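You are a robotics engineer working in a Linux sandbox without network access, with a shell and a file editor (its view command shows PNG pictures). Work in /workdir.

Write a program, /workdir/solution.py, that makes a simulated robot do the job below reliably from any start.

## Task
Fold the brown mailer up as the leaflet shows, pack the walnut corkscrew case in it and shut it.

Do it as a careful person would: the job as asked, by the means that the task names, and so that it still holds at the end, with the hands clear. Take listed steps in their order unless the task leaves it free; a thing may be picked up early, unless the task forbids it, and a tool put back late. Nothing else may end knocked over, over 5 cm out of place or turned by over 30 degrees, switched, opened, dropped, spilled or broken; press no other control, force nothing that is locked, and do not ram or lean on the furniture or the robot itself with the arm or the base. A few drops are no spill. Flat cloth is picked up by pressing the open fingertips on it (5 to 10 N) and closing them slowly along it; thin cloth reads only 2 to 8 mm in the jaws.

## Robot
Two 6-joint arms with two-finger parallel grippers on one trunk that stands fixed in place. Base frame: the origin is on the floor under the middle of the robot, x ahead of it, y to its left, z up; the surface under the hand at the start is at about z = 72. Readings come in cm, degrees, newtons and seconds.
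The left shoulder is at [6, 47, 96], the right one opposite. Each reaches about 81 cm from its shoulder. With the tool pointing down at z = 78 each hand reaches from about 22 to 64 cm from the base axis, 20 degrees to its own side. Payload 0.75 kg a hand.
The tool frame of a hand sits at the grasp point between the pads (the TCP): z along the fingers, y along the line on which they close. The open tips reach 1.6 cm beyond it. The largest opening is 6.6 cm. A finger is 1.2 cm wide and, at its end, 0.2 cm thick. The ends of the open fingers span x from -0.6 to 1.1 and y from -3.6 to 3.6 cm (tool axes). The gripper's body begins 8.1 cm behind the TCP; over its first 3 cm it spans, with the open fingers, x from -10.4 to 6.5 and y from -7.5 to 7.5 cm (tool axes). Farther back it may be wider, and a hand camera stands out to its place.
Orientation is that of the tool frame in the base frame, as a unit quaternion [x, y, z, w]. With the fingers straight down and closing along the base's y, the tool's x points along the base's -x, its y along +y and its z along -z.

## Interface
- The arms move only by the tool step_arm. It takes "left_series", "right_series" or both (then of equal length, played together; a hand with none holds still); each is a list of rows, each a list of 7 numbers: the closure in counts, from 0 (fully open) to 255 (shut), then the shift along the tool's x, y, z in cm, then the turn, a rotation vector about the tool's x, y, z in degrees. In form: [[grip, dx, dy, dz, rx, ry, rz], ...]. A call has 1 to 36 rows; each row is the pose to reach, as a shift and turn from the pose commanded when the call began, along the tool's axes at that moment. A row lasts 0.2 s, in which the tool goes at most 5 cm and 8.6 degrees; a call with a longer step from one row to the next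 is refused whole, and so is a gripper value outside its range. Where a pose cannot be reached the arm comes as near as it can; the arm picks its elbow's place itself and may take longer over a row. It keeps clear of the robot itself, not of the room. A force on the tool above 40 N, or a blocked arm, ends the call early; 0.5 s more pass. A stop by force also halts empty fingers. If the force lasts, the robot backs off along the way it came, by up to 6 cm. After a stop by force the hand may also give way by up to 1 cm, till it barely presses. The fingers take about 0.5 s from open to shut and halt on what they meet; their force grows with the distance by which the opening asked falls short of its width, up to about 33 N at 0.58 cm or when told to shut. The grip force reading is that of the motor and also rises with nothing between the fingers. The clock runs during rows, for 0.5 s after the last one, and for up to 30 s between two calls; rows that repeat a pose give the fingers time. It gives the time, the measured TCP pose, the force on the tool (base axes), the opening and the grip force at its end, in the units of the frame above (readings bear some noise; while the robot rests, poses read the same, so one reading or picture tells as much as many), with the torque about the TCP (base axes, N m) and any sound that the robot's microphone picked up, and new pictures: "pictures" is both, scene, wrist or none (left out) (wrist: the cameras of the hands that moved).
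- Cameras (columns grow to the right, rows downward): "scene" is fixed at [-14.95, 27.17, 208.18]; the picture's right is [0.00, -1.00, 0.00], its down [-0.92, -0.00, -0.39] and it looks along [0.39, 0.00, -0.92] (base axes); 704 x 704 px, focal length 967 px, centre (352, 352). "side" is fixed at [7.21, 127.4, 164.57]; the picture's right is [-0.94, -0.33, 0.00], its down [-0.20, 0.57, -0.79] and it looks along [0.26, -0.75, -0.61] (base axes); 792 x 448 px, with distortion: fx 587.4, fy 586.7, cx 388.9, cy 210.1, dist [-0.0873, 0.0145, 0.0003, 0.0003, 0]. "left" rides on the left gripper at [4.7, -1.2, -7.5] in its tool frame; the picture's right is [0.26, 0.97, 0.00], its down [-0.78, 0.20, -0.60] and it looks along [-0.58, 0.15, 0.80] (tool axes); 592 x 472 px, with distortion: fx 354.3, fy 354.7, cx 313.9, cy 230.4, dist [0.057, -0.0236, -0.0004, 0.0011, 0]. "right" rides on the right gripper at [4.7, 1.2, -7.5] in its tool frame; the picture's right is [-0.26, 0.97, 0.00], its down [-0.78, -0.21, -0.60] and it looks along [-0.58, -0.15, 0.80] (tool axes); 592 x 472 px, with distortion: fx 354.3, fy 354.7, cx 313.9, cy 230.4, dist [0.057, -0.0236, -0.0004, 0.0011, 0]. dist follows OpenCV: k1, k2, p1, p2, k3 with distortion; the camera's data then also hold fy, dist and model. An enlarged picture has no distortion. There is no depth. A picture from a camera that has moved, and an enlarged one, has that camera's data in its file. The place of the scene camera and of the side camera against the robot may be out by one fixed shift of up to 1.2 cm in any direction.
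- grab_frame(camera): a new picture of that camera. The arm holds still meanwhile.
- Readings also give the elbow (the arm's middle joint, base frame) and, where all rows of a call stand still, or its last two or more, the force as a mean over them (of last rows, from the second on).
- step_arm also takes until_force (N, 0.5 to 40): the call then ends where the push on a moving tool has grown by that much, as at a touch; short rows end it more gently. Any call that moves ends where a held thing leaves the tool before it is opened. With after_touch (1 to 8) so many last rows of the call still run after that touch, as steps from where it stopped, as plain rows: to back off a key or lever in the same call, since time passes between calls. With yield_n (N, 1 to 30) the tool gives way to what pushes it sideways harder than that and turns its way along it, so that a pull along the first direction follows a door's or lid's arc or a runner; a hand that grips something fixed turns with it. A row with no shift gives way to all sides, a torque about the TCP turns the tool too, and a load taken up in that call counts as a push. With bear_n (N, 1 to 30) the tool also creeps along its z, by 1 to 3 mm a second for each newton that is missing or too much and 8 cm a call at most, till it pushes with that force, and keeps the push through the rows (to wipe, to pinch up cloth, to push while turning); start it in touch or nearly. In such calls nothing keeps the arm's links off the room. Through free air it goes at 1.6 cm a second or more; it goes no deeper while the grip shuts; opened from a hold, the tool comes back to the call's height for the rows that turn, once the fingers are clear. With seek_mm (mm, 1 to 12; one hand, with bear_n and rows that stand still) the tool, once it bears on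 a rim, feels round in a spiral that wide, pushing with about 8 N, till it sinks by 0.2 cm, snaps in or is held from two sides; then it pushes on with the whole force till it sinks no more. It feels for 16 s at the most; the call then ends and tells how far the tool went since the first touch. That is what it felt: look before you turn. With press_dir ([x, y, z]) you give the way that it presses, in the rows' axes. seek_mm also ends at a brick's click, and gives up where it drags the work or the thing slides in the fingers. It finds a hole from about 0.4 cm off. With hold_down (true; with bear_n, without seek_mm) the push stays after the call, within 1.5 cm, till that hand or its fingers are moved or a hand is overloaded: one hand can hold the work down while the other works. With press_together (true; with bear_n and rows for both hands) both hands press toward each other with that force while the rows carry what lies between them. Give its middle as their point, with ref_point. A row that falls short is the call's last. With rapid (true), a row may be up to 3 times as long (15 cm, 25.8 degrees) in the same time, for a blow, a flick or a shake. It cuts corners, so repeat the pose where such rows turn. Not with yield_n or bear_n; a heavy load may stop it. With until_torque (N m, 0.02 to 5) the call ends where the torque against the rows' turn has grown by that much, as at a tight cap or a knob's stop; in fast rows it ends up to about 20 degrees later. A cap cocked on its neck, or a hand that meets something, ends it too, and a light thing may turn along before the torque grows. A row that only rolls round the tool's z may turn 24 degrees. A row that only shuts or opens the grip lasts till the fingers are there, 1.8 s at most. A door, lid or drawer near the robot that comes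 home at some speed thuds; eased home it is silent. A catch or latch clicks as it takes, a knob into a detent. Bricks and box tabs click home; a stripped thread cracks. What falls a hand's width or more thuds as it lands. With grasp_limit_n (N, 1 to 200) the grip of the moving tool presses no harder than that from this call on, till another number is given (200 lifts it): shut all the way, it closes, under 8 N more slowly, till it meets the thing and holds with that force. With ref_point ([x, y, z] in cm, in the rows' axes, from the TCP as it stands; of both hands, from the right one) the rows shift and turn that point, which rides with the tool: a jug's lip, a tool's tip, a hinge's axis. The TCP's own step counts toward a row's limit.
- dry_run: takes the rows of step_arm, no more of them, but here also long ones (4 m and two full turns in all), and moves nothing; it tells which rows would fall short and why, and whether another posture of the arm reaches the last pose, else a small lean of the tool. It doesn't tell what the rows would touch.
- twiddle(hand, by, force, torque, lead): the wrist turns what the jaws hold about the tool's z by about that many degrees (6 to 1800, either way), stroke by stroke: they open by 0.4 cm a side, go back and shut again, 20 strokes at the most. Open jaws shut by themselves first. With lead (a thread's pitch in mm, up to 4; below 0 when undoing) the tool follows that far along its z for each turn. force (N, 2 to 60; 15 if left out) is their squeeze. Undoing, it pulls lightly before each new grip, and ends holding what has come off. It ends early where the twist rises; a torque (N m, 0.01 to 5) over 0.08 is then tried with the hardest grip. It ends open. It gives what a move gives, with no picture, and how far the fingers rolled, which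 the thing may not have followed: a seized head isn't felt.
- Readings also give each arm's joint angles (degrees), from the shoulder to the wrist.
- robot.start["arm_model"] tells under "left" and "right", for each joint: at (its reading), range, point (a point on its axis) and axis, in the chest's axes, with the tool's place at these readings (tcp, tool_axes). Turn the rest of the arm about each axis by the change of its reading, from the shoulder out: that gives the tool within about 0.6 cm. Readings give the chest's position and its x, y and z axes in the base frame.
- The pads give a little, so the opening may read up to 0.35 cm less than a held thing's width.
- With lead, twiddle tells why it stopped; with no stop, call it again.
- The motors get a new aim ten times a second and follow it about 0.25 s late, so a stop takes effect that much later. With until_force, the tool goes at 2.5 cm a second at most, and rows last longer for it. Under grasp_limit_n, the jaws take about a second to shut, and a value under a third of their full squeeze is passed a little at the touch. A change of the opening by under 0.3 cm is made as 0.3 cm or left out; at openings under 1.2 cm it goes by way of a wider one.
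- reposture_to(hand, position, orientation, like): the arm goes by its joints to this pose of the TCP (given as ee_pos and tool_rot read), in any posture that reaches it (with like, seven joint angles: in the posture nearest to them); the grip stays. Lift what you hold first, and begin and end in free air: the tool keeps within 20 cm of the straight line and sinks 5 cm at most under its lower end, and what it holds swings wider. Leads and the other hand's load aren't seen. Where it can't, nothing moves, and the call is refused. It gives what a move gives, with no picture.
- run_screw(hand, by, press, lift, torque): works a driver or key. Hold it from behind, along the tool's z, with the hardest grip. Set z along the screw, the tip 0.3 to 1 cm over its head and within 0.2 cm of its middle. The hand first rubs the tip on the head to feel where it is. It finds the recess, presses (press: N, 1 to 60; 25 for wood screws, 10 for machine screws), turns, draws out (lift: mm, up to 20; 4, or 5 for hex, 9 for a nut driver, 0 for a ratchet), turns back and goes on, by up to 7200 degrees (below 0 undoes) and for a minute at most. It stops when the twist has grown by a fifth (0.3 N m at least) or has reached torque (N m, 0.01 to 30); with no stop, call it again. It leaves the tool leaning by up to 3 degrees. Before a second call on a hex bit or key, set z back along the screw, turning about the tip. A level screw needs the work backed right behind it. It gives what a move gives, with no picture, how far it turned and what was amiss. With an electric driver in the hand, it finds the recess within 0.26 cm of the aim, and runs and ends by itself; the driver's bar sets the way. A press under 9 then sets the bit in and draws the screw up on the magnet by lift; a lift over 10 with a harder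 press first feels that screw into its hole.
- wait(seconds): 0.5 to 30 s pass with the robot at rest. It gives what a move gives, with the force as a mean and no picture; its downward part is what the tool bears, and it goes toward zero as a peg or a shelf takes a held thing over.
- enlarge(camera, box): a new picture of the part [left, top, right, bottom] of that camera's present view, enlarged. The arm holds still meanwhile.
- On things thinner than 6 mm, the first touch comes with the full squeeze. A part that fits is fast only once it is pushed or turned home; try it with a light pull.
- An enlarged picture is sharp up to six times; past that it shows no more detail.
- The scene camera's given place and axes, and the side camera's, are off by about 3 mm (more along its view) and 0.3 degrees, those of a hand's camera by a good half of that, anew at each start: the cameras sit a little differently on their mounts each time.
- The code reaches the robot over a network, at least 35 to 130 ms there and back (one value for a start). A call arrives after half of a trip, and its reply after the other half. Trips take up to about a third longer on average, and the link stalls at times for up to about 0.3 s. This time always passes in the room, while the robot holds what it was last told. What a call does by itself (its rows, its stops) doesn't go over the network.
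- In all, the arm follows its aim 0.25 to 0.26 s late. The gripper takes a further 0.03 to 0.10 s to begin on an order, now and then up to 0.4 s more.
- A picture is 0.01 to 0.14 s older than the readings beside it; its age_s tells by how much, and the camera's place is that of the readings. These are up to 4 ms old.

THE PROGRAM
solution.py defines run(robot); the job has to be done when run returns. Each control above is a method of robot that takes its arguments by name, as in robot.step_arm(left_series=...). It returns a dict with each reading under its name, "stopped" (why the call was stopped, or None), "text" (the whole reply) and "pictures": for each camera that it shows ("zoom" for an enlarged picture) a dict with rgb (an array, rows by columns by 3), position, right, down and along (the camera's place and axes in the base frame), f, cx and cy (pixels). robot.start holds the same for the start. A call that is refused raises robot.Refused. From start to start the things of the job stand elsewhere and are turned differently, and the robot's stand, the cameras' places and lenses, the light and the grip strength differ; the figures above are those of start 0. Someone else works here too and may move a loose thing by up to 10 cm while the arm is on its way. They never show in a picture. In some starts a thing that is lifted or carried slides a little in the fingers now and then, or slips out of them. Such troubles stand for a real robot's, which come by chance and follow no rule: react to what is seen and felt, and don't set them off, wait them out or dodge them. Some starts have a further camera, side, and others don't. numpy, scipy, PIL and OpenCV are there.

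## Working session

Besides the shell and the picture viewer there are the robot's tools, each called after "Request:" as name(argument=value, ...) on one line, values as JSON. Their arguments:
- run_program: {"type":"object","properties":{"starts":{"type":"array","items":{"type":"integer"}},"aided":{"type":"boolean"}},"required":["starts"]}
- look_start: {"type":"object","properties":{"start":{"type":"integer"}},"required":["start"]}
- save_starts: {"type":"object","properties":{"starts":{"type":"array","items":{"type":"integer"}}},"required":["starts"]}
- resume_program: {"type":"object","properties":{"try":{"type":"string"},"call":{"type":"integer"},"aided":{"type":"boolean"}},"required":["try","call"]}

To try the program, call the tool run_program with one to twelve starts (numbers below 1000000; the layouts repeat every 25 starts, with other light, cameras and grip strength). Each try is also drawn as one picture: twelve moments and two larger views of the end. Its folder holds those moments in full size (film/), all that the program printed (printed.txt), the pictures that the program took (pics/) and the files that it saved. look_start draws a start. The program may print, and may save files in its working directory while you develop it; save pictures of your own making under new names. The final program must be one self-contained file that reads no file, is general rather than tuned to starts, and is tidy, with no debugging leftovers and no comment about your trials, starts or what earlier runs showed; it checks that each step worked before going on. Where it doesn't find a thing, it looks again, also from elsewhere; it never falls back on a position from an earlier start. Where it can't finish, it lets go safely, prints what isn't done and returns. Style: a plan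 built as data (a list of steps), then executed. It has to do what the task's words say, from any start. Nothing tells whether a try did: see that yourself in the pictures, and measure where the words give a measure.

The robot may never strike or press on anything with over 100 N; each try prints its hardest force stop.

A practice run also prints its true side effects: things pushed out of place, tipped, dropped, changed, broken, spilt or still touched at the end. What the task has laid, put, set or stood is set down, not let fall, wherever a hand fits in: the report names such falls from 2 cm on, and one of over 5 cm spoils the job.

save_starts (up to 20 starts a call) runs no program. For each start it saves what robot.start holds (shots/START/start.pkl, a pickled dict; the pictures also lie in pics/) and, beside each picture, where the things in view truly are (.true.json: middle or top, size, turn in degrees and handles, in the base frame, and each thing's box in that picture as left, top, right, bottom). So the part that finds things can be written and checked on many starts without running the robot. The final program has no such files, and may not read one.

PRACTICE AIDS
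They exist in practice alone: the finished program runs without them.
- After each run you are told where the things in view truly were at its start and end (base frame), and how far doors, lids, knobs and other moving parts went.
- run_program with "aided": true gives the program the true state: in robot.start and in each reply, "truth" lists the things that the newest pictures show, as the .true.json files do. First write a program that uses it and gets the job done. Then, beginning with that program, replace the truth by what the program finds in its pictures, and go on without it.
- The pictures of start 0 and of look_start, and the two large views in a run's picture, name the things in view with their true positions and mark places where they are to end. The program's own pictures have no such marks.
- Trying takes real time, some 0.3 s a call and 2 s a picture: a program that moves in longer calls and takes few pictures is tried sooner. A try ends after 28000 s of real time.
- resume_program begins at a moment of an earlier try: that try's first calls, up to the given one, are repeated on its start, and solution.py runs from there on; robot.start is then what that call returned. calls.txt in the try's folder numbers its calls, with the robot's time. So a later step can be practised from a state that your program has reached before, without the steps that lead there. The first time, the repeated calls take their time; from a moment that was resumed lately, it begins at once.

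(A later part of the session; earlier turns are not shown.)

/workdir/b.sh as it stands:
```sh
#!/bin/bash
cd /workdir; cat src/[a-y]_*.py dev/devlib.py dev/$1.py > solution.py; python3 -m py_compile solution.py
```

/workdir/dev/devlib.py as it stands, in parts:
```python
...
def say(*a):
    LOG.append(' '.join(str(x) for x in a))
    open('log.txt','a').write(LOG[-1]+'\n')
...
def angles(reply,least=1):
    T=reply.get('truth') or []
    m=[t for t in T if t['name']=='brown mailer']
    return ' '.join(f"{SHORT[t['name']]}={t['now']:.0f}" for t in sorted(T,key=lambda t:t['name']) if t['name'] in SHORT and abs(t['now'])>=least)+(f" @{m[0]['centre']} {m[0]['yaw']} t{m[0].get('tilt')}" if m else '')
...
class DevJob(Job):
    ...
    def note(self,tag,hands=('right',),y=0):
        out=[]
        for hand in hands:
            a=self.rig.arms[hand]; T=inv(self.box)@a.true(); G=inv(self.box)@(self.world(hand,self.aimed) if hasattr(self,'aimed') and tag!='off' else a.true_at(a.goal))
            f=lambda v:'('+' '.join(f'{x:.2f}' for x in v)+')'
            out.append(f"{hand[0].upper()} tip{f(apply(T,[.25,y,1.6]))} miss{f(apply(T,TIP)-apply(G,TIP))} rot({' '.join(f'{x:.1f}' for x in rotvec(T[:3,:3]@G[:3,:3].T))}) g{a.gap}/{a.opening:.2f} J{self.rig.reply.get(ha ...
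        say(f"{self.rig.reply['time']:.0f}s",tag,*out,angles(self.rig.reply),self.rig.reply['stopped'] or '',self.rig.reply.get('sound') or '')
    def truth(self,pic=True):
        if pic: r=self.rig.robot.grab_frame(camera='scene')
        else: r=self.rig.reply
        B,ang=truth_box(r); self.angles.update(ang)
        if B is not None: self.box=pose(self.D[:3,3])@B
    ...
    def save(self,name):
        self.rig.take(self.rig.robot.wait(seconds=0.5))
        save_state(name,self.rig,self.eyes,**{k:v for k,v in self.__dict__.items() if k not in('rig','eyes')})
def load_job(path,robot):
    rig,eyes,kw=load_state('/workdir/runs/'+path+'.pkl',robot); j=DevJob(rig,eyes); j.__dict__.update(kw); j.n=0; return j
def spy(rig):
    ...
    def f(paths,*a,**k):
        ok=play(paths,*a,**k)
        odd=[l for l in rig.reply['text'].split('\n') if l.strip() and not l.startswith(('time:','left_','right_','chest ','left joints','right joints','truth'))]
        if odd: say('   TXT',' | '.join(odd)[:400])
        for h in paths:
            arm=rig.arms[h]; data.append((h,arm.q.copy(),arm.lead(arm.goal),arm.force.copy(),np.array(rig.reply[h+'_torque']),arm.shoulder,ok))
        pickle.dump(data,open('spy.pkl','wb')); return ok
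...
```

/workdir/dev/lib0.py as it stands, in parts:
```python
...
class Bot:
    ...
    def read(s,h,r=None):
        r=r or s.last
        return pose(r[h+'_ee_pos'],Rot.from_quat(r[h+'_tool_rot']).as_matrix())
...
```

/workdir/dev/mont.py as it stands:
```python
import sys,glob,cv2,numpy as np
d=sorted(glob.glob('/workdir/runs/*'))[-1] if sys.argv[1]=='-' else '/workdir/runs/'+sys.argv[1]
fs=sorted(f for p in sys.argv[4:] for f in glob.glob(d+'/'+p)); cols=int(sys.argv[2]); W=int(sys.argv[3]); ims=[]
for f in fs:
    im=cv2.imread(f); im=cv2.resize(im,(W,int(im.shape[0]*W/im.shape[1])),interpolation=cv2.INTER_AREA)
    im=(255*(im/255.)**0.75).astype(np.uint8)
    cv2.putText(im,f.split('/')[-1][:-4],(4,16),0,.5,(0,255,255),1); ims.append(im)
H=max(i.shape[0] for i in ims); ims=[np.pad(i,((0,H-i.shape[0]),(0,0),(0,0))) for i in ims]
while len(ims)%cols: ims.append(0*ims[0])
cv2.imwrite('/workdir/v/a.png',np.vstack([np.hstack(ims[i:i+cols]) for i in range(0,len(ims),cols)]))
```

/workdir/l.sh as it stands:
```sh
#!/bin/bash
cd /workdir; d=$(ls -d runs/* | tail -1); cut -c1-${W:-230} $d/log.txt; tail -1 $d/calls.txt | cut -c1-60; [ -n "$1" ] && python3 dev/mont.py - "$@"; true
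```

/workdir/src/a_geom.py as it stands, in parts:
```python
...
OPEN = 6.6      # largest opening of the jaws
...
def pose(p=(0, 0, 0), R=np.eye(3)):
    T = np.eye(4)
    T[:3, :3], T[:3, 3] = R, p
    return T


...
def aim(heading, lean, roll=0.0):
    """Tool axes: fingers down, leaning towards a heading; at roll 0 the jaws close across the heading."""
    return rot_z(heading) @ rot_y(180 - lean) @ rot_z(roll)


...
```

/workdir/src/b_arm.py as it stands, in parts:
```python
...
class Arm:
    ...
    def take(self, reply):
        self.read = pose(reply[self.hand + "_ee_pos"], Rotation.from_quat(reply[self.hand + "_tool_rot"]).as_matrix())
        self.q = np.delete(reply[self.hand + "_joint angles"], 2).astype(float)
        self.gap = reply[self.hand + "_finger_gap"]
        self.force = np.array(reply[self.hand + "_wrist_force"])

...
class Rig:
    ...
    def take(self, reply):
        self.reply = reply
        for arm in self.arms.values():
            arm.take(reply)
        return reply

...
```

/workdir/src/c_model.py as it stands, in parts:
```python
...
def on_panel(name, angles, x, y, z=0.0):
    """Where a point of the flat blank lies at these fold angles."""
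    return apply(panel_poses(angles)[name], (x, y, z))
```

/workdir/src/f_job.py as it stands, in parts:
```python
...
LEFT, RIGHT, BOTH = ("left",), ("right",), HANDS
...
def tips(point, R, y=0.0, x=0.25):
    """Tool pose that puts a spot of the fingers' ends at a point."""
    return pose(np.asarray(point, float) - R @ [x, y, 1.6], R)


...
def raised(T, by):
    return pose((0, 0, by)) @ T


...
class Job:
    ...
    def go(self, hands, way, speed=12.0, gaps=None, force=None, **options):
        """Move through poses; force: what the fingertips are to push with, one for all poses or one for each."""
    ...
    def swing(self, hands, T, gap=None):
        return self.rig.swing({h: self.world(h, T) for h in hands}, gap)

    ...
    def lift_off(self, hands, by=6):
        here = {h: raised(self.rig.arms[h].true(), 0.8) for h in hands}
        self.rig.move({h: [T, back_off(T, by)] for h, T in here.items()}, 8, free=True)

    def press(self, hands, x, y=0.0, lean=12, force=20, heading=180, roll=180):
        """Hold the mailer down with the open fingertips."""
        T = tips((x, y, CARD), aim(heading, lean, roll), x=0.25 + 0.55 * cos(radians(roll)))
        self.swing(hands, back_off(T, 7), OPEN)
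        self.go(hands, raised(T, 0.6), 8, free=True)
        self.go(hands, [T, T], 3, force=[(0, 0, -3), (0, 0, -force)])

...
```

```bash
cd /workdir && sed -n 60,135p dev/f_job_old.py; cat dev/e5.py | head -30; ls runs; cat runs/025_start2/calls.txt | tail -5 | cut -c1-150
```

```text
        T = tips((x, y, CARD), aim(heading, lean, roll), x=0.25 + 0.55 * cos(radians(roll)))
        self.swing(hand, back_off(T, 6), OPEN)
        self.go(hand, raised(T, 0.6), 8, free=True)
        self.go(hand, raised(T, -depth), 3)

    def lift_off(self, hand):
        T = self.here(hand)
        self.go(hand, [raised(T, 0.8), back_off(raised(T, 0.8), 6)], 8, free=True)

    def poke(self, hand, point):
        """Pose in the base frame of the shut fingertips at a point, leaning no more than the reach needs."""
        arm = self.rig.arms[hand]
        ray = (point - arm.shoulder) * [1, 1, 0]
        lean = degrees(np.arcsin(np.clip((np.linalg.norm(ray) - 55) / 21.6, 0, 0.75)))
        return tips(point, rot(lean * np.cross(unit(ray), [0, 0, 1])) @ aim(0, 0))

    def drag(self, goal, spots):
        """Slide the flat blank to a pose under fingertips that press on it."""
        rig = self.rig
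        far = max(np.linalg.norm(apply(goal, (*p, 0)) - apply(self.box, (*p, 0))) for p in spots.values())
        poses = [blend(self.box, goal, s) for s in np.linspace(0, 1, int(far / 1.2) + 2)]
        ways = {h: [self.poke(h, apply(B, (*p, CARD))) for B in poses] for h, p in spots.items()}
        rig.swing({h: raised(w[0], 6) for h, w in ways.items()}, {h: 255 for h in ways})
        rig.move({h: raised(w[0], 0.6) for h, w in ways.items()}, 8, free=True)
        rig.move({h: [raised(T, -0.4) for T in w] for h, w in ways.items()}, 7)
        behind = {h: pose((w[-1][:3, 3] - rig.arms[h].true()[:3, 3]) * [1, 1, 0]) for h, w in ways.items()}
        rig.move({h: behind[h] @ raised(w[-1], -0.4) for h, w in ways.items()}, 4)
        rig.move({h: [raised(rig.arms[h].true(), z) for z in (-0.2, 1, 6)] for h in ways}, 7)
        self.box = goal

    def loaded(self, hand, T, point, force):
        """The pose to ask for so that a point of the tool, held where it is at T, pushes with a force."""
        flip = np.diag([SIDE[hand], 1, 1])
        axes = self.box[:3, :3] @ flip
        give = self.rig.arms[hand].give(self.world(hand, T), apply(self.box, flip @ point))
        return pose(axes.T @ give @ axes @ force) @ T

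    def lift(self, hand, edge, heading, hinge, axis, to, lean=0.0, roll=-90, tilt=None, push=3.0, short=0.15, skew=0):
        """Catch a flap's edge with one fingertip, and carry it up round a crease."""
        side = -np.sign(roll)
        R = aim(heading + skew, 10, roll)
        outward = np.sign(R[0, 0]) * (lean != 0)
        R, x = R @ rot_y(-outward * lean), 0.25 + 0.55 * outward
        inward = rot_z(heading)[:, 0]
        edge, hinge, axis = np.r_[edge, 0.0], np.r_[hinge, CARD / 2], np.r_[axis, 0.0]
        T = tips(edge - 0.45 * inward, R, side * OPEN / 2, x)
        self.swing(hand, raised(T, 7), OPEN)
        self.go(hand, raised(T, 0.6), 8, free=True)
        self.go(hand, raised(T, -0.3), 3)
        self.note("down", hand, side * OPEN / 2)
        gap = 4.2
        radial = unit(np.cross(axis, np.cross(edge - hinge, axis)))
        last = R if tilt is None else aim(heading + skew, tilt, roll)
        way = []
        for a in np.linspace(0, to, int(to / 8) + 1):
            p = hinge + rot(a * axis) @ (edge - short * radial - hinge)
            U = tips(p, blend(pose(R=R), pose(R=last), (a / to) ** 2)[:3, :3], side * gap / 2, x)
            way.append(self.loaded(hand, U, p, push * rot(a * axis) @ inward))
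        self.jaws(hand, [OPEN, gap], 4)
        self.note("closed", hand, side * gap / 2)
        self.go(hand, raised(way[0], -0.1), 1.5)
        self.note("pushed", hand, side * gap / 2)
        if self.slow: wsnap(self.rig, hand, f"{heading}_", [.25, side * gap / 2, 1.6], 100)
        if self.slow:
            for k, T in enumerate(way[1:6]):
                self.go(hand, T, 6); self.note(f"k{k}", hand, side * gap / 2)
                if k < 3: wsnap(self.rig, hand, f"{heading}_{k}", [.25, side * gap / 2, 1.6], 100)
            way = way[5:]
        self.go(hand, way[1:], 6)
        self.note("lifted", hand, side * gap / 2)
        self.go(hand, pose(3 * rot(to * axis) @ radial) @ way[-1], 8, free=True)

    def note(self, tag, hand):
        pass


def run(robot):
    rig,eyes,kw=load_state('/workdir/runs/007_start0/s1.pkl',robot); B=kw['B']
    def rep(tag,h):
        a=rig.arms[h]; q=a.solve(a.true(),a.q); qc=a.solve(a.true_at(a.goal,None)@inv(a.forward(a.goal))@a.commanded,a.q)
        say(tag,'tip',apply(a.true(),TIP)-P,'F',a.force,'q-goal',q-a.goal,rig.reply['stopped'] or '')
    for h,P,R in (('left',np.array([44,33,72.]),aim(-40,0)),('right',np.array([42,-12.5,72.]),aim(50,0))):
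        rig.move({h:[tip(P+[0,0,12],R)]}); rig.move({h:[tip(P+[0,0,1.5],R)]}); rep('start',h)
        for z in (1.2,.9,.7,.5,.3,.1,-.1,-.3,-.5):
            rig.move({h:[tip(P+[0,0,z],R)]},speed=2); rep(f'z{z}',h)
            if rig.arms[h].force[2]>22: break
        rig.take(robot.wait(seconds=2)); rep('wait',h)
        for z in (-.1,.1,.3,.5,.7,1,1.5):
            rig.move({h:[tip(P+[0,0,z],R)]},speed=2); rep(f'z{z}',h)
        rig.take(robot.wait(seconds=2)); rep('wait',h)
        for d in ((.2,0),(.4,0),(1,0),(1,.2),(1,.4),(1,1),(.8,1),(0,1),(0,0)):
            rig.move({h:[tip(P+[*d,1.5],R)]},speed=2); rep(f'xy{d}',h)
003_start0
004_start0
005_start0
005_start18
006_start0
007_start0
008_start0
009_start0
010_start0
011_start0
012_start0
013_start0
014_start2
015_start2
016_start2
017_start2
018_start2
019_start18
019_start2
020_start2
021_start2
022_start2
023_start2
024_start2
025_start2
91 160.7 s step_arm
92 162.8 s step_arm
93 164.4 s step_arm
94 164.5 s grab_frame
95 165.7 s wait
```

View /workdir/runs/025_start2/film.png

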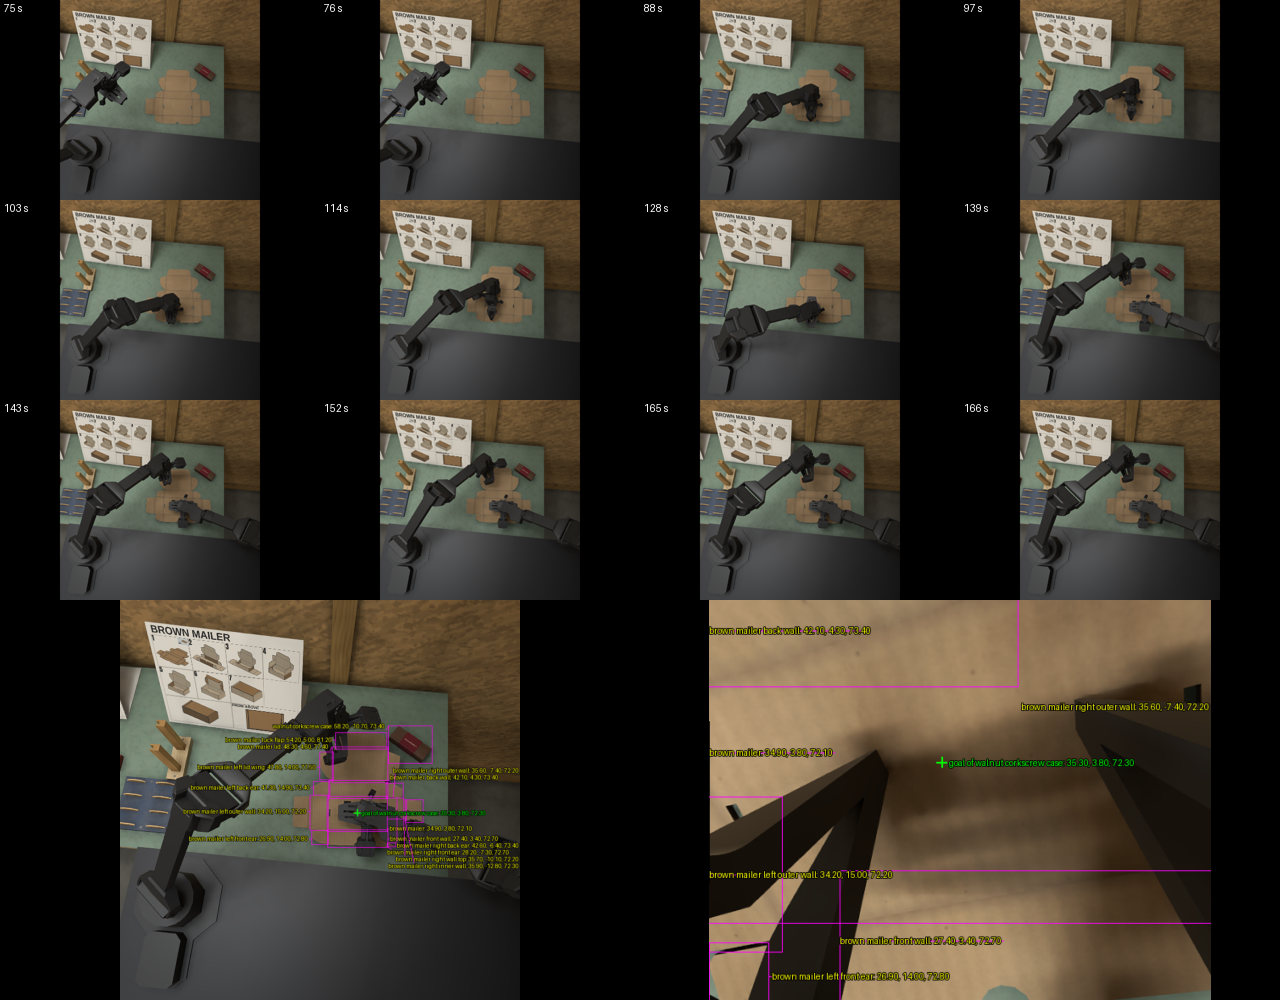

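```bash
cd /workdir && ls v runs/003_start0 runs/003_start0/pics | head -60
```

```text
runs/003_start0:
calls.txt
film
film.png
pics
printed.txt
solution.py

runs/003_start0/pics:
000_left.json
000_left.png
000_right.json
000_right.png
000_scene.json
000_scene.png
000_side.json
000_side.png
001_zoom.json
001_zoom.png
002_zoom.json
002_zoom.png
003_zoom.json
003_zoom.png
004_zoom.json
004_zoom.png
005_zoom.json
005_zoom.png
006_zoom.json
006_zoom.png
007_zoom.json
007_zoom.png
008_zoom.json
008_zoom.png
009_zoom.json
009_zoom.png
010_zoom.json
010_zoom.png

v:
a.png
b.png
b005_start0.png
b005_start18.png
c.png
m0.png
m1.png
```

```bash
cd /workdir && cat runs/003_start0/solution.py | head -20; python3 dev/mont.py 003_start0 4 300 'pics/*zoom.png'
```

```text
import cv2, numpy as np
def run(robot):
    print(dir(robot))
    print(robot.start.get('truth'))
    for box in ([35,45,190,200],[185,45,340,200],[60,120,215,275],[180,120,335,275]):
        r=robot.enlarge(camera='scene',box=box)
    r=robot.enlarge(camera='scene',box=[340,240,620,520])
    print(r['text'])
    print({k:v for k,v in r['pictures']['zoom'].items() if k!='rgb'})
    r=robot.enlarge(camera='scene',box=[340,340,480,480])
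    r=robot.enlarge(camera='scene',box=[480,340,620,480])
    r=robot.enlarge(camera='scene',box=[380,140,560,320])
    r=robot.enlarge(camera='side',box=[360,0,540,140])
    r=robot.enlarge(camera='side',box=[340,130,520,270])
```

View /workdir/v/a.png

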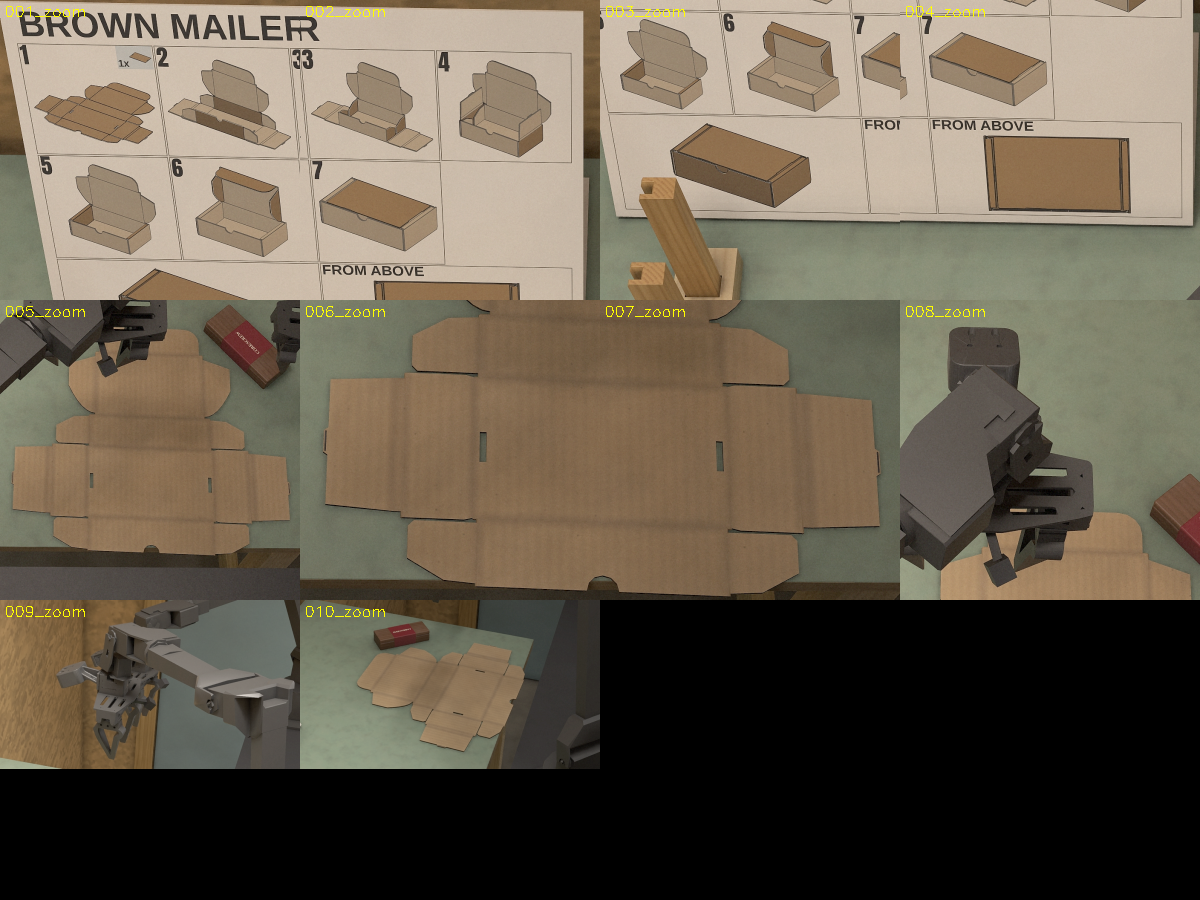

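```bash
cd /workdir && sed -i "s/'right joints','truth'))\]/'right joints','truth','stops so far'))]/" dev/devlib.py && cat > dev/e11.py <<'EOF'


def run(robot):
    j=load_job('025_start2/s4',robot); rig=j.rig; spy(rig); j.truth()
    j.lift_off(RIGHT); j.swing(RIGHT,pose((14,0,14),aim(180,20,0)))
    j.press(RIGHT,4,0,35,12,180,0); j.note('hold'); j.truth()
    def finger(a,outside=0.0):
        R=aim(180,np.interp(a,[90,150],[5.5,25]),90); g=np.interp(a,[70,110],[6.6,2.5])
        A={'right outer':a,'right top':0.6*min(a,14),'right inner':0.5*min(a,14)}
        d=np.interp(a,[25,70],[0,2])
        p=on_panel('right inner',A,18.97,-2.5)-(0,0,d) if a<78 else on_panel('right inner',A,16.97,-2.5)
        return tips(p-outside*R[:,1],R,-g/2),g
    def sweep(angles,f=None):
        W=[finger(a) for a in angles]; j.go(LEFT,[w[0] for w in W],7,[w[1] for w in W],force=f)
    T=finger(0,.45)[0]
    j.swing(LEFT,raised(T,14),OPEN); j.go(LEFT,raised(T,.5),8,free=True); j.go(LEFT,T,3,force=(0,0,-4))
    j.go(LEFT,[finger(0)[0]]*2,1.5,force=[(-5,0,-3),(-5,0,-1)]); j.note('pushed',LEFT)
    sweep(range(4,41,4),(-4.5,0,0)); j.note('40',LEFT)
    at=40
    for to,hold,back in ((90,0,30),(90,12,30),(125,0,45),(150,0,55),(172,0,60),(172,12,60)):
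        sweep(np.linspace(at,to,9)[1:],(-1.5,0,0)); j.note(f'to{to}',LEFT)
        if hold: rig.take(robot.wait(seconds=hold)); j.note('held',LEFT)
        sweep(np.linspace(to,back,9)[1:]); j.note(f'back{back}',LEFT); at=back
        rig.take(robot.wait(seconds=3)); j.note('later',LEFT)
    j.save('s5')
EOF
./b.sh e11 && python3 dev/fake.py
```

```text
hold r[ 49  47  93  59  27 -94] {'hh': 6.5, 'low': 2.3, 'plat': 4.3, 'q5': 27.4, 'dq': 8.2}
pushed l[ 46  30 116   7  30  35] {'hh': 8.7, 'low': 7.9, 'plat': 9.8, 'q5': 30.1, 'dq': 7.3}
40 l[ 49  23 110   4  43  41] {'hh': 6.6, 'low': 9.3, 'plat': 9.9, 'q5': 31.9, 'dq': 1.9}
to90 l[54 29 96  2 52 48] {'hh': 2.0, 'low': 15.4, 'plat': 10.3, 'q5': 45.4, 'dq': 2.2}
back30 l[ 47  23 113   3  42  40] {'hh': 2.6, 'low': 14.0, 'plat': 10.3, 'q5': 42.1, 'dq': 2.7}
later l[ 47  23 113   3  42  40] {'hh': 99.0, 'low': 99.0, 'plat': 99.0, 'q5': 99.0, 'dq': 0.0}
to90 l[54 29 96  2 52 48] {'hh': 2.0, 'low': 14.8, 'plat': 10.2, 'q5': 43.5, 'dq': 2.7}
held l[54 29 96  2 52 48] {'hh': 99.0, 'low': 99.0, 'plat': 99.0, 'q5': 99.0, 'dq': 0.0}
back30 l[ 47  23 113   3  42  40] {'hh': 2.6, 'low': 14.0, 'plat': 10.3, 'q5': 42.1, 'dq': 2.7}
later l[ 47  23 113   3  42  40] {'hh': 99.0, 'low': 99.0, 'plat': 99.0, 'q5': 99.0, 'dq': 0.0}
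to125 l[53 31 98 14 39 38] {'hh': 0.8, 'low': 13.7, 'plat': 10.3, 'q5': 38.9, 'dq': 4.6}
back45 l[ 49  24 109   3  45  42] {'hh': 1.2, 'low': 14.2, 'plat': 10.4, 'q5': 40.9, 'dq': 3.8}
later l[ 49  24 109   3  45  42] {'hh': 99.0, 'low': 99.0, 'plat': 99.0, 'q5': 99.0, 'dq': 0.0}
to150 l[ 53  35 100  30  29  23] {'hh': 0.4, 'low': 9.8, 'plat': 10.4, 'q5': 28.7, 'dq': 5.4}
back55 l[ 50  25 106   3  48  44] {'hh': 0.3, 'low': 10.8, 'plat': 10.5, 'q5': 31.1, 'dq': 5.2}
later l[ 50  25 106   3  48  44] {'hh': 99.0, 'low': 99.0, 'plat': 99.0, 'q5': 99.0, 'dq': 0.0}
to172 l[53 40 98 33 26 20] {'hh': 0.2, 'low': 6.8, 'plat': 10.5, 'q5': 26.1, 'dq': 5.6}
back60 l[ 51  25 104   2  48  45] {'hh': 0.2, 'low': 7.8, 'plat': 10.6, 'q5': 27.0, 'dq': 4.7}
later l[ 51  25 104   2  48  45] {'hh': 99.0, 'low': 99.0, 'plat': 99.0, 'q5': 99.0, 'dq': 0.0}
to172 l[53 40 98 33 26 20] {'hh': 0.2, 'low': 6.8, 'plat': 10.6, 'q5': 26.1, 'dq': 5.3}
held l[53 40 98 33 26 20] {'hh': 99.0, 'low': 99.0, 'plat': 99.0, 'q5': 99.0, 'dq': 0.0}
back60 l[ 51  25 104   2  48  45] {'hh': 0.2, 'low': 7.8, 'plat': 10.6, 'q5': 27.0, 'dq': 4.7}
later l[ 51  25 104   2  48  45] {'hh': 99.0, 'low': 99.0, 'plat': 99.0, 'q5': 99.0, 'dq': 0.0}
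```

```bash
cd /workdir && sed -i 's/j.press(RIGHT,4,0,35,12,180,0)/j.press(RIGHT,5,0,30,14,180,180)/; s/aim(180,20,0)/aim(180,20,180)/; s/np.interp(a,\[90,150\],\[5.5,25\])/np.interp(a,[85,135],[5.5,35])/' dev/e11.py && ./b.sh e11 && python3 dev/fake.py | cut -c1-140
```

```text
hold r[49 46 92 47 28 97] {'hh': 3.3, 'low': 2.2, 'plat': 4.3, 'q5': 28.3, 'dq': 7.0}
pushed l[ 46  30 116   7  30  35] {'hh': 12.5, 'low': 7.9, 'plat': 9.8, 'q5': 30.1, 'dq': 7.3}
40 l[ 49  23 110   4  43  41] {'hh': 11.3, 'low': 9.3, 'plat': 9.9, 'q5': 31.9, 'dq': 1.9}
to90 l[53 28 98  5 48 45] {'hh': 7.0, 'low': 15.4, 'plat': 10.3, 'q5': 45.4, 'dq': 3.0}
back30 l[ 47  23 113   3  42  40] {'hh': 7.5, 'low': 14.0, 'plat': 10.3, 'q5': 42.1, 'dq': 3.2}
later l[ 47  23 113   3  42  40] {'hh': 99.0, 'low': 99.0, 'plat': 99.0, 'q5': 99.0, 'dq': 0.0}
to90 l[53 28 98  5 48 45] {'hh': 7.0, 'low': 14.8, 'plat': 10.2, 'q5': 43.5, 'dq': 2.9}
held l[53 28 98  5 48 45] {'hh': 99.0, 'low': 99.0, 'plat': 99.0, 'q5': 99.0, 'dq': 0.0}
back30 l[ 47  23 113   3  42  40] {'hh': 7.5, 'low': 14.0, 'plat': 10.3, 'q5': 42.1, 'dq': 3.2}
later l[ 47  23 113   3  42  40] {'hh': 99.0, 'low': 99.0, 'plat': 99.0, 'q5': 99.0, 'dq': 0.0}
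to125 l[ 50  28 108  40  28  11] {'hh': 5.1, 'low': 11.9, 'plat': 10.3, 'q5': 27.6, 'dq': 9.6}
back45 l[ 49  24 109   3  45  42] {'hh': 6.3, 'low': 13.6, 'plat': 10.4, 'q5': 32.8, 'dq': 15.4}
later l[ 49  24 109   3  45  42] {'hh': 99.0, 'low': 99.0, 'plat': 99.0, 'q5': 99.0, 'dq': 0.0}
to150 l[ 50  34 107  65  24 -13] {'hh': 3.8, 'low': 8.0, 'plat': 10.4, 'q5': 24.0, 'dq': 12.7}
back55 l[ 50  25 106   3  48  44] {'hh': 4.2, 'low': 8.7, 'plat': 10.5, 'q5': 24.4, 'dq': 10.2}
later l[ 50  25 106   3  48  44] {'hh': 99.0, 'low': 99.0, 'plat': 99.0, 'q5': 99.0, 'dq': 0.0}
to172 l[ 51  39 105  72  23 -20] {'hh': 3.7, 'low': 5.1, 'plat': 10.5, 'q5': 22.6, 'dq': 12.9}
back60 l[ 51  25 104   2  48  45] {'hh': 3.9, 'low': 6.0, 'plat': 10.6, 'q5': 23.0, 'dq': 13.3}
later l[ 51  25 104   2  48  45] {'hh': 99.0, 'low': 99.0, 'plat': 99.0, 'q5': 99.0, 'dq': 0.0}
to172 l[ 51  39 105  72  23 -20] {'hh': 3.7, 'low': 5.1, 'plat': 10.6, 'q5': 22.6, 'dq': 13.2}
held l[ 51  39 105  72  23 -20] {'hh': 99.0, 'low': 99.0, 'plat': 99.0, 'q5': 99.0, 'dq': 0.0}
back60 l[ 51  25 104   2  48  45] {'hh': 3.9, 'low': 6.0, 'plat': 10.6, 'q5': 23.0, 'dq': 13.3}
later l[ 51  25 104   2  48  45] {'hh': 99.0, 'low': 99.0, 'plat': 99.0, 'q5': 99.0, 'dq': 0.0}
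```

Request:
resume_program(try="025_start2", call=95, aided=true)

```text
start 2: the program ran to its end; ended at 278 s after 34 calls; force stops 1, the hardest at 40 N; side effects: mailer is still touched; mailer left inner is still touched; picture: runs/026_start2/film.png
truly, at the start (base frame, cm): brown mailer middle [29.2, 1.5, 72.1], turned -78.0 degrees; walnut corkscrew case middle [58.2, -10.7, 73.4], turned 57.0 degrees; brown mailer inside top [29.6, 1.6, 72.3], turned -78.0 degrees; brown mailer right inner wall middle [32.7, -14.8, 72.1], turned to 0.0 degrees (shut 90.0, open 0.0); brown mailer right wall top middle [32.1, -12.2, 72.1], turned to 0.0 degrees (shut 90.0, open 0.0); brown mailer left lid wing middle [42.0, 13.9, 72.1], turned to 0.0 degrees (shut 90.0, open 0.0); brown mailer left back ear middle [34.2, 13.5, 72.1], turned to 0.0 degrees (shut 90.0, open 0.0); brown mailer right outer wall middle [31.6, -9.5, 72.1], turned to -0.0 degrees (shut 90.0, open 0.0); brown mailer right back ear middle [38.7, -7.4, 72.1], turned to 0.0 degrees (shut 90.0, open 0.0); brown mailer lid middle [43.8, 4.6, 72.1], turned to -0.0 degrees (shut 90.0, open 0.0); brown mailer back wall middle [36.6, 3.1, 72.1], turned to -0.0 degrees (shut 90.0, open 0.0); brown mailer tuck flap middle [50.7, 6.1, 72.1], turned to 0.0 degrees (shut 90.0, open 0.0); brown mailer left outer wall middle [26.9, 12.5, 72.1], turned to -0.0 degrees (shut 90.0, open 0.0); brown mailer right front ear middle [24.2, -10.5, 72.1], turned to -0.0 degrees (shut 90.0, open 0.0); brown mailer right lid wing middle [45.9, -4.5, 72.1], turned to 0.0 degrees (shut 90.0, open 0.0); brown mailer left wall top middle [26.3, 15.2, 72.1], turned to -0.0 degrees (shut 90.0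, open 0.0)
truly, at the end (base frame, cm): brown mailer middle [34.8, 3.6, 72.1], turned -86.0 degrees; walnut corkscrew case middle [58.2, -10.7, 73.4], turned 57.0 degrees; brown mailer inside top [35.2, 3.6, 72.3], turned -86.0 degrees; brown mailer left inner wall middle [33.9, 16.7, 78.4], turned to -1.5 degrees (shut 90.0, open 0.0); brown mailer right outer wall middle [35.5, -7.6, 72.2], turned to 0.7 degrees (shut 90.0, open 0.0); brown mailer left wall top middle [34.0, 15.9, 75.9], turned to 29.2 degrees (shut 90.0, open 0.0); brown mailer left outer wall middle [34.1, 14.1, 73.9], turned to 45.0 degrees (shut 90.0, open 0.0); brown mailer right wall top middle [35.7, -10.4, 72.2], turned to 0.4 degrees (shut 90.0, open 0.0); brown mailer right back ear middle [42.7, -6.6, 73.1], turned to 0.4 degrees (shut 90.0, open 0.0); brown mailer back wall middle [42.1, 4.1, 73.1], turned to 23.8 degrees (shut 90.0, open 0.0); brown mailer right front ear middle [28.1, -7.5, 72.7], turned to 0.0 degrees (shut 90.0, open 0.0); brown mailer front wall middle [27.3, 3.1, 72.8], turned to 14.7 degrees (shut 90.0, open 0.0); brown mailer left front ear middle [26.8, 13.8, 72.8], turned to 1.1 degrees (shut 90.0, open 0.0); brown mailer right inner wall middle [35.8, -13.0, 72.3], turned to -0.0 degrees (shut 90.0, open 0.0); brown mailer left back ear middle [41.3, 14.7, 73.1], turned to 0.3 degrees (shut 90.0, open 0.0); brown mailer right lid wing middle [49.5, -4.9, 76.2], turned to 0.2 degrees (shut 90.0, open 0.0)
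truly, parts that move: brown mailer right inner wall turns from 90 (shut) to 0 (open) degrees: 0 at the start, 0 to 0 on the way, -0 at the end; brown mailer right wall top turns from 90 (shut) to 0 (open) degrees: 0 at the start, 0 to 0.6 on the way, 0.4 at the end; brown mailer left lid wing turns from 90 (shut) to 0 (open) degrees: 0 at the start, 0 to 4.4 on the way, 1.4 at the end; brown mailer left back ear turns from 90 (shut) to 0 (open) degrees: 0 at the start, 0 to 0.3 on the way, 0.3 at the end; brown mailer right outer wall turns from 90 (shut) to 0 (open) degrees: -0 at the start, -0 to 1.8 on the way, 0.7 at the end; brown mailer right back ear turns from 90 (shut) to 0 (open) degrees: 0 at the start, 0 to 0.4 on the way, 0.4 at the end; brown mailer lid turns from 90 (shut) to 0 (open) degrees: -0 at the start, -0.9 to 14.1 on the way, 0.6 at the end; brown mailer back wall turns from 90 (shut) to 0 (open) degrees: -0 at the start, -1.5 to 75.9 on the way, 23.8 at the end
```

```bash
cd /workdir && ./l.sh
```

```text
181s hold R tip(4.65 0.11 0.42) miss(0.13 0.11 -0.16) rot(0.2 -0.5 -0.4) g6.58/6.60 J0 F15 B=32 F=15 lw=1 @[34.8, 3.7, 72.1] -87.0 t0  
190s pushed L tip(-15.37 -2.50 0.35) miss(0.31 0.00 0.03) rot(0.3 -0.6 1.1) g6.6/6.60 J0 F13 B=32 F=15 lfe=1 @[34.8, 3.6, 72.1] -86.0 t0  
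193s 40 L tip(-11.88 -2.61 7.29) miss(0.57 -0.11 0.15) rot(0.1 -1.3 0.7) g6.6/6.60 J0 F6 B=32 F=15 lfe=1 li=12 lo=36 lt=14 @[34.8, 3.6, 72.1] -86.0 t0  
195s to90 L tip(-5.77 -2.40 8.66) miss(0.16 0.10 0.11) rot(0.3 -0.1 0.1) g4.53/4.55 J0 F15 B=32 F=15 lfe=1 li=6 lo=90 lt=7 @[34.8, 3.6, 72.1] -86.0 t0  
197s back30 L tip(-13.50 -2.45 6.39) miss(0.12 0.05 0.12) rot(0.2 0.1 0.0) g6.6/6.60 J0 F12 B=32 F=15 lfe=1 li=1 lo=42 lt=2 @[34.8, 3.6, 72.1] -86.0 t0  
201s later L tip(-13.52 -2.47 6.40) miss(0.09 0.03 0.13) rot(0.2 -0.0 0.0) g6.6/6.60 J0 F11 B=32 F=15 lfe=1 li=1 lo=42 lt=2 @[34.8, 3.6, 72.1] -86.0 t0  
203s to90 L tip(-5.69 -2.48 8.70) miss(0.24 0.02 0.14) rot(0.4 -0.4 0.3) g4.58/4.55 J0 F14 B=32 F=15 lfe=1 li=3 lo=93 lt=4 @[34.8, 3.6, 72.1] -86.0 t0  
216s held L tip(-5.74 -2.46 8.82) miss(0.19 0.04 0.27) rot(0.4 -0.6 0.4) g4.58/4.55 J0 F8 B=32 F=15 lfe=1 li=3 lo=92 lt=4 @[34.8, 3.6, 72.1] -86.0 t0  
218s back30 L tip(-13.67 -2.50 6.38) miss(-0.06 0.00 0.11) rot(0.1 -0.0 0.1) g6.6/6.60 J0 F13 B=32 F=15 lfe=1 li=1 lo=52 lt=2 @[34.8, 3.6, 72.1] -86.0 t0  
221s later L tip(-13.71 -2.52 6.39) miss(-0.09 -0.02 0.12) rot(0.1 -0.1 0.2) g6.6/6.60 J0 F11 B=32 F=15 lfe=1 li=1 lo=52 lt=2 @[34.8, 3.6, 72.1] -86.0 t0  
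225s to125 L tip(-2.43 -2.55 7.16) miss(0.15 -0.05 0.17) rot(0.1 -0.0 -0.2) g2.48/2.50 J0 F6 B=32 F=15 lfe=1 li=3 lo=126 lt=4 @[34.8, 3.6, 72.1] -86.0 t0  
228s back45 L tip(-11.84 -2.46 7.56) miss(-0.05 0.04 0.08) rot(0.4 -0.0 0.3) g6.56/6.60 J0 F12 B=32 F=15 lfe=1 li=2 lo=62 lt=2 @[34.8, 3.6, 72.1] -86.0 t0  
232s later L tip(-11.87 -2.47 7.62) miss(-0.09 0.03 0.13) rot(0.2 -0.1 0.2) g6.56/6.60 J0 F9 B=32 F=15 lfe=1 li=2 lo=62 lt=2 @[34.8, 3.6, 72.1] -86.0 t0  
235s to150 L tip(-0.39 -2.52 4.70) miss(0.11 -0.02 0.38) rot(-0.3 -0.0 0.2) g2.5/2.50 J0 F11 B=29 F=15 lfe=1 li=11 lo=131 lt=41 @[34.8, 3.6, 72.1] -86.0 t0  
239s back55 L tip(-10.34 -2.47 8.05) miss(-0.03 0.03 0.04) rot(0.3 0.2 0.2) g6.59/6.60 J0 F13 B=27 F=15 lfe=1 li=2 lo=70 lt=18 @[34.8, 3.6, 72.1] -86.0 t0  
242s later L tip(-10.43 -2.52 8.08) miss(-0.12 -0.02 0.07) rot(0.3 0.2 0.2) g6.59/6.60 J0 F12 B=27 F=15 lfe=1 li=2 lo=70 lt=18 @[34.8, 3.6, 72.1] -86.0 t0  
246s to172 L tip(0.57 -2.49 2.01) miss(0.31 0.01 0.67) rot(-0.2 -0.4 0.6) g2.48/2.50 J0 F11 B=25 F=15 lfe=1 li=8 lo=133 lt=72 @[34.8, 3.6, 72.1] -86.0 t0  
250s back60 L tip(-9.58 -2.37 8.21) miss(-0.06 0.13 0.05) rot(0.2 0.0 0.2) g6.56/6.60 J0 F13 B=24 F=15 lfe=1 li=2 lo=74 lt=35 @[34.8, 3.6, 72.1] -86.0 t0  
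254s later L tip(-9.63 -2.41 8.22) miss(-0.11 0.09 0.06) rot(0.2 -0.1 0.3) g6.56/6.60 J0 F13 B=24 F=15 lfe=1 li=2 lo=74 lt=35 @[34.8, 3.6, 72.1] -86.0 t0  
257s to172 L tip(0.64 -2.52 1.98) miss(0.38 -0.02 0.64) rot(-0.1 -0.4 0.1) g2.48/2.50 J0 F12 B=23 F=15 lfe=1 li=7 lo=133 lt=71 @[34.8, 3.6, 72.1] -86.0 t0  
270s held L tip(0.77 -2.51 1.85) miss(0.50 -0.01 0.51) rot(0.0 -0.5 0.2) g2.49/2.50 J0 F7 B=21 F=15 lfe=1 li=6 lo=134 lt=71 @[34.8, 3.6, 72.1] -86.0 t0  
273s back60 L tip(-9.58 -2.45 8.25) miss(-0.06 0.05 0.08) rot(0.2 0.2 0.2) g6.6/6.60 J0 F14 B=24 F=15 lfe=1 li=-2 lo=45 lt=29 @[34.8, 3.6, 72.1] -86.0 t0  
277s later L tip(-9.60 -2.47 8.28) miss(-0.08 0.03 0.12) rot(0.2 0.2 0.1) g6.59/6.60 J0 F13 B=24 F=15 lfe=1 li=-2 lo=45 lt=29 @[34.8, 3.6, 72.1] -86.0 t0  
saved s5 t 278.1
129 278.1 s wait
```

```bash
cd /workdir && python3 - <<'EOF'
s=open('dev/e11.py').read()
s=s.replace("((90,0,30),(90,12,30),(125,0,45),(150,0,55),(172,0,60),(172,12,60))","((88,0,30),(88,0,30),(88,0,30),(88,10,30),(88,30,40),(88,90,45),(126,0,52),(126,30,58),(126,90,62))")
s=s.replace("        if hold: rig.take(robot.wait(seconds=hold)); j.note('held',LEFT)\n","        for k in range(0,hold,30): rig.take(robot.wait(seconds=min(30,hold)))\n        if hold: say('held',hold,angles(rig.reply))\n")
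s=s.replace("j.note(f'to{to}',LEFT)","say('to',angles(rig.reply))").replace("j.note(f'back{back}',LEFT)","say('back',angles(rig.reply))")
s=s.replace("        rig.take(robot.wait(seconds=3)); j.note('later',LEFT)\n","")
s=s.replace("    j.save('s5')","    for k in range(3): rig.take(robot.wait(seconds=30)); say('later',angles(rig.reply))\n    j.save('s5')")
s=s.replace("g=np.interp(a,[70,110],[6.6,2.5])","g=np.interp(a,[90,120],[6.6,3.5])")
open('dev/e11.py','w').write(s)
EOF
./b.sh e11
```

```text
(no output)
```

Request:
resume_program(try="025_start2", call=95, aided=true)

```text
start 2: the program ran to its end; ended at 584 s after 44 calls; force stops 0; side effects: mailer is still touched; picture: runs/027_start2/film.png
truly, at the start (base frame, cm): brown mailer middle [29.2, 1.5, 72.1], turned -78.0 degrees; walnut corkscrew case middle [58.2, -10.7, 73.4], turned 57.0 degrees; brown mailer inside top [29.6, 1.6, 72.3], turned -78.0 degrees; brown mailer right inner wall middle [32.7, -14.8, 72.1], turned to 0.0 degrees (shut 90.0, open 0.0); brown mailer right wall top middle [32.1, -12.2, 72.1], turned to 0.0 degrees (shut 90.0, open 0.0); brown mailer left lid wing middle [42.0, 13.9, 72.1], turned to 0.0 degrees (shut 90.0, open 0.0); brown mailer left back ear middle [34.2, 13.5, 72.1], turned to 0.0 degrees (shut 90.0, open 0.0); brown mailer right outer wall middle [31.6, -9.5, 72.1], turned to -0.0 degrees (shut 90.0, open 0.0); brown mailer right back ear middle [38.7, -7.4, 72.1], turned to 0.0 degrees (shut 90.0, open 0.0); brown mailer lid middle [43.8, 4.6, 72.1], turned to -0.0 degrees (shut 90.0, open 0.0); brown mailer back wall middle [36.6, 3.1, 72.1], turned to -0.0 degrees (shut 90.0, open 0.0); brown mailer tuck flap middle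 [50.7, 6.1, 72.1], turned to 0.0 degrees (shut 90.0, open 0.0); brown mailer left outer wall middle [26.9, 12.5, 72.1], turned to -0.0 degrees (shut 90.0, open 0.0); brown mailer right front ear middle [24.2, -10.5, 72.1], turned to -0.0 degrees (shut 90.0, open 0.0); brown mailer right lid wing middle [45.9, -4.5, 72.1], turned to 0.0 degrees (shut 90.0, open 0.0); brown mailer left wall top middle [26.3, 15.2, 72.1], turned to -0.0 degrees (shut 90.0, open 0.0)
truly, at the end (base frame, cm): brown mailer middle [34.7, 3.6, 72.1], turned -86.0 degrees; walnut corkscrew case middle [58.2, -10.7, 73.4], turned 57.0 degrees; brown mailer inside top [35.1, 3.6, 72.3], turned -86.0 degrees; brown mailer left inner wall middle [34.0, 14.2, 79.7], turned to 1.3 degrees (shut 90.0, open 0.0); brown mailer left wall top middle [34.1, 13.7, 77.1], turned to 1.3 degrees (shut 90.0, open 0.0); brown mailer right outer wall middle [35.5, -7.6, 72.2], turned to 0.5 degrees (shut 90.0, open 0.0); brown mailer left outer wall middle [34.1, 13.0, 74.5], turned to 75.4 degrees (shut 90.0, open 0.0); brown mailer right back ear middle [42.5, -6.6, 73.3], turned to 0.2 degrees (shut 90.0, open 0.0); brown mailer right wall top middle [35.6, -10.4, 72.2], turned to 0.2 degrees (shut 90.0, open 0.0); brown mailer back wall middle [41.9, 4.1, 73.4], turned to 30.7 degrees (shut 90.0, open 0.0); brown mailer right front ear middle [28.1, -7.6, 72.7], turned to 0.0 degrees (shut 90.0, open 0.0); brown mailer front wall middle [27.3, 3.1, 72.8], turned to 15.1 degrees (shut 90.0, open 0.0); brown mailer left front ear middle [26.7, 13.8, 72.8], turned to 0.8 degrees (shut 90.0, open 0.0); brown mailer right inner wall middle [35.8, -13.0, 72.2], turned to -0.0 degrees (shut 90.0, open 0.0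); brown mailer left back ear middle [41.1, 14.7, 73.3], turned to 0.2 degrees (shut 90.0, open 0.0); brown mailer right lid wing middle [49.0, -4.9, 77.2], turned to 0.1 degrees (shut 90.0, open 0.0)
truly, parts that move: brown mailer right inner wall turns from 90 (shut) to 0 (open) degrees: 0 at the start, 0 to 0 on the way, -0 at the end; brown mailer right wall top turns from 90 (shut) to 0 (open) degrees: 0 at the start, 0 to 0.4 on the way, 0.2 at the end; brown mailer left lid wing turns from 90 (shut) to 0 (open) degrees: 0 at the start, 0 to 1.4 on the way, 1.4 at the end; brown mailer left back ear turns from 90 (shut) to 0 (open) degrees: 0 at the start, 0 to 0.3 on the way, 0.2 at the end; brown mailer right outer wall turns from 90 (shut) to 0 (open) degrees: -0 at the start, -0 to 1.1 on the way, 0.5 at the end; brown mailer right back ear turns from 90 (shut) to 0 (open) degrees: 0 at the start, 0 to 0.4 on the way, 0.2 at the end; brown mailer lid turns from 90 (shut) to 0 (open) degrees: -0 at the start, -0 to 0.6 on the way, 0.6 at the end; brown mailer back wall turns from 90 (shut) to 0 (open) degrees: -0 at the start, -0 to 32.1 on the way, 30.7 at the end
```

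```bash
cd /workdir; ./l.sh | cut -d@ -f1
```

```text
181s hold R tip(4.65 0.11 0.42) miss(0.13 0.11 -0.16) rot(0.2 -0.5 -0.4) g6.58/6.60 J0 F15 B=32 F=15 lw=1 
190s pushed L tip(-15.37 -2.50 0.35) miss(0.31 0.00 0.03) rot(0.3 -0.6 1.1) g6.6/6.60 J0 F13 B=32 F=15 lfe=1 
193s 40 L tip(-11.92 -2.57 7.26) miss(0.52 -0.07 0.12) rot(0.2 -1.3 0.7) g6.6/6.60 J0 F6 B=32 F=15 lfe=1 li=12 lo=36 lt=14 
to B=32 F=15 lfe=1 li=6 lo=87 lt=6 
back B=32 F=15 lfe=1 li=1 lo=41 lt=1 
to B=32 F=15 lfe=1 li=3 lo=90 lt=4 
back B=32 F=15 lfe=1 li=1 lo=44 lt=1 
to B=32 F=15 lfe=1 li=2 lo=91 lt=3 
back B=32 F=15 lfe=1 li=1 lo=46 lt=1 
to B=32 F=15 lfe=1 li=2 lo=90 lt=3 
held 10 B=32 F=15 lfe=1 li=2 lo=92 lt=3 
back B=32 F=15 lfe=1 li=1 lo=52 lt=1 
to B=32 F=15 lfe=1 li=2 lo=91 lt=3 
held 30 B=32 F=15 lfe=1 li=2 lo=93 lt=3 
back B=32 F=15 lfe=1 li=1 lo=53 lt=1 
to B=32 F=15 lfe=1 li=2 lo=91 lt=2 
held 90 B=32 F=15 lfe=1 li=2 lo=93 lt=3 
back B=32 F=15 lfe=1 li=1 lo=53 lt=1 
to B=32 F=15 lfe=1 li=3 lo=127 lt=4 
back B=32 F=15 lfe=1 li=2 lo=62 lt=2 
to B=32 F=15 lfe=1 li=3 lo=127 lt=4 
held 30 B=31 F=15 lfe=1 li=3 lo=128 lt=4 
back B=31 F=15 lfe=1 li=2 lo=75 lt=2 
to B=31 F=15 lfe=1 li=2 lo=127 lt=3 
held 90 B=31 F=15 li=2 lo=128 lt=4 
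back B=31 F=15 li=2 lo=76 lt=2 
later B=31 F=15 li=1 lo=75 lt=1 
later B=31 F=15 li=1 lo=75 lt=1 
later B=31 F=15 li=1 lo=75 lt=1 
saved s5 t 584.0
139 584.0 s wait
```

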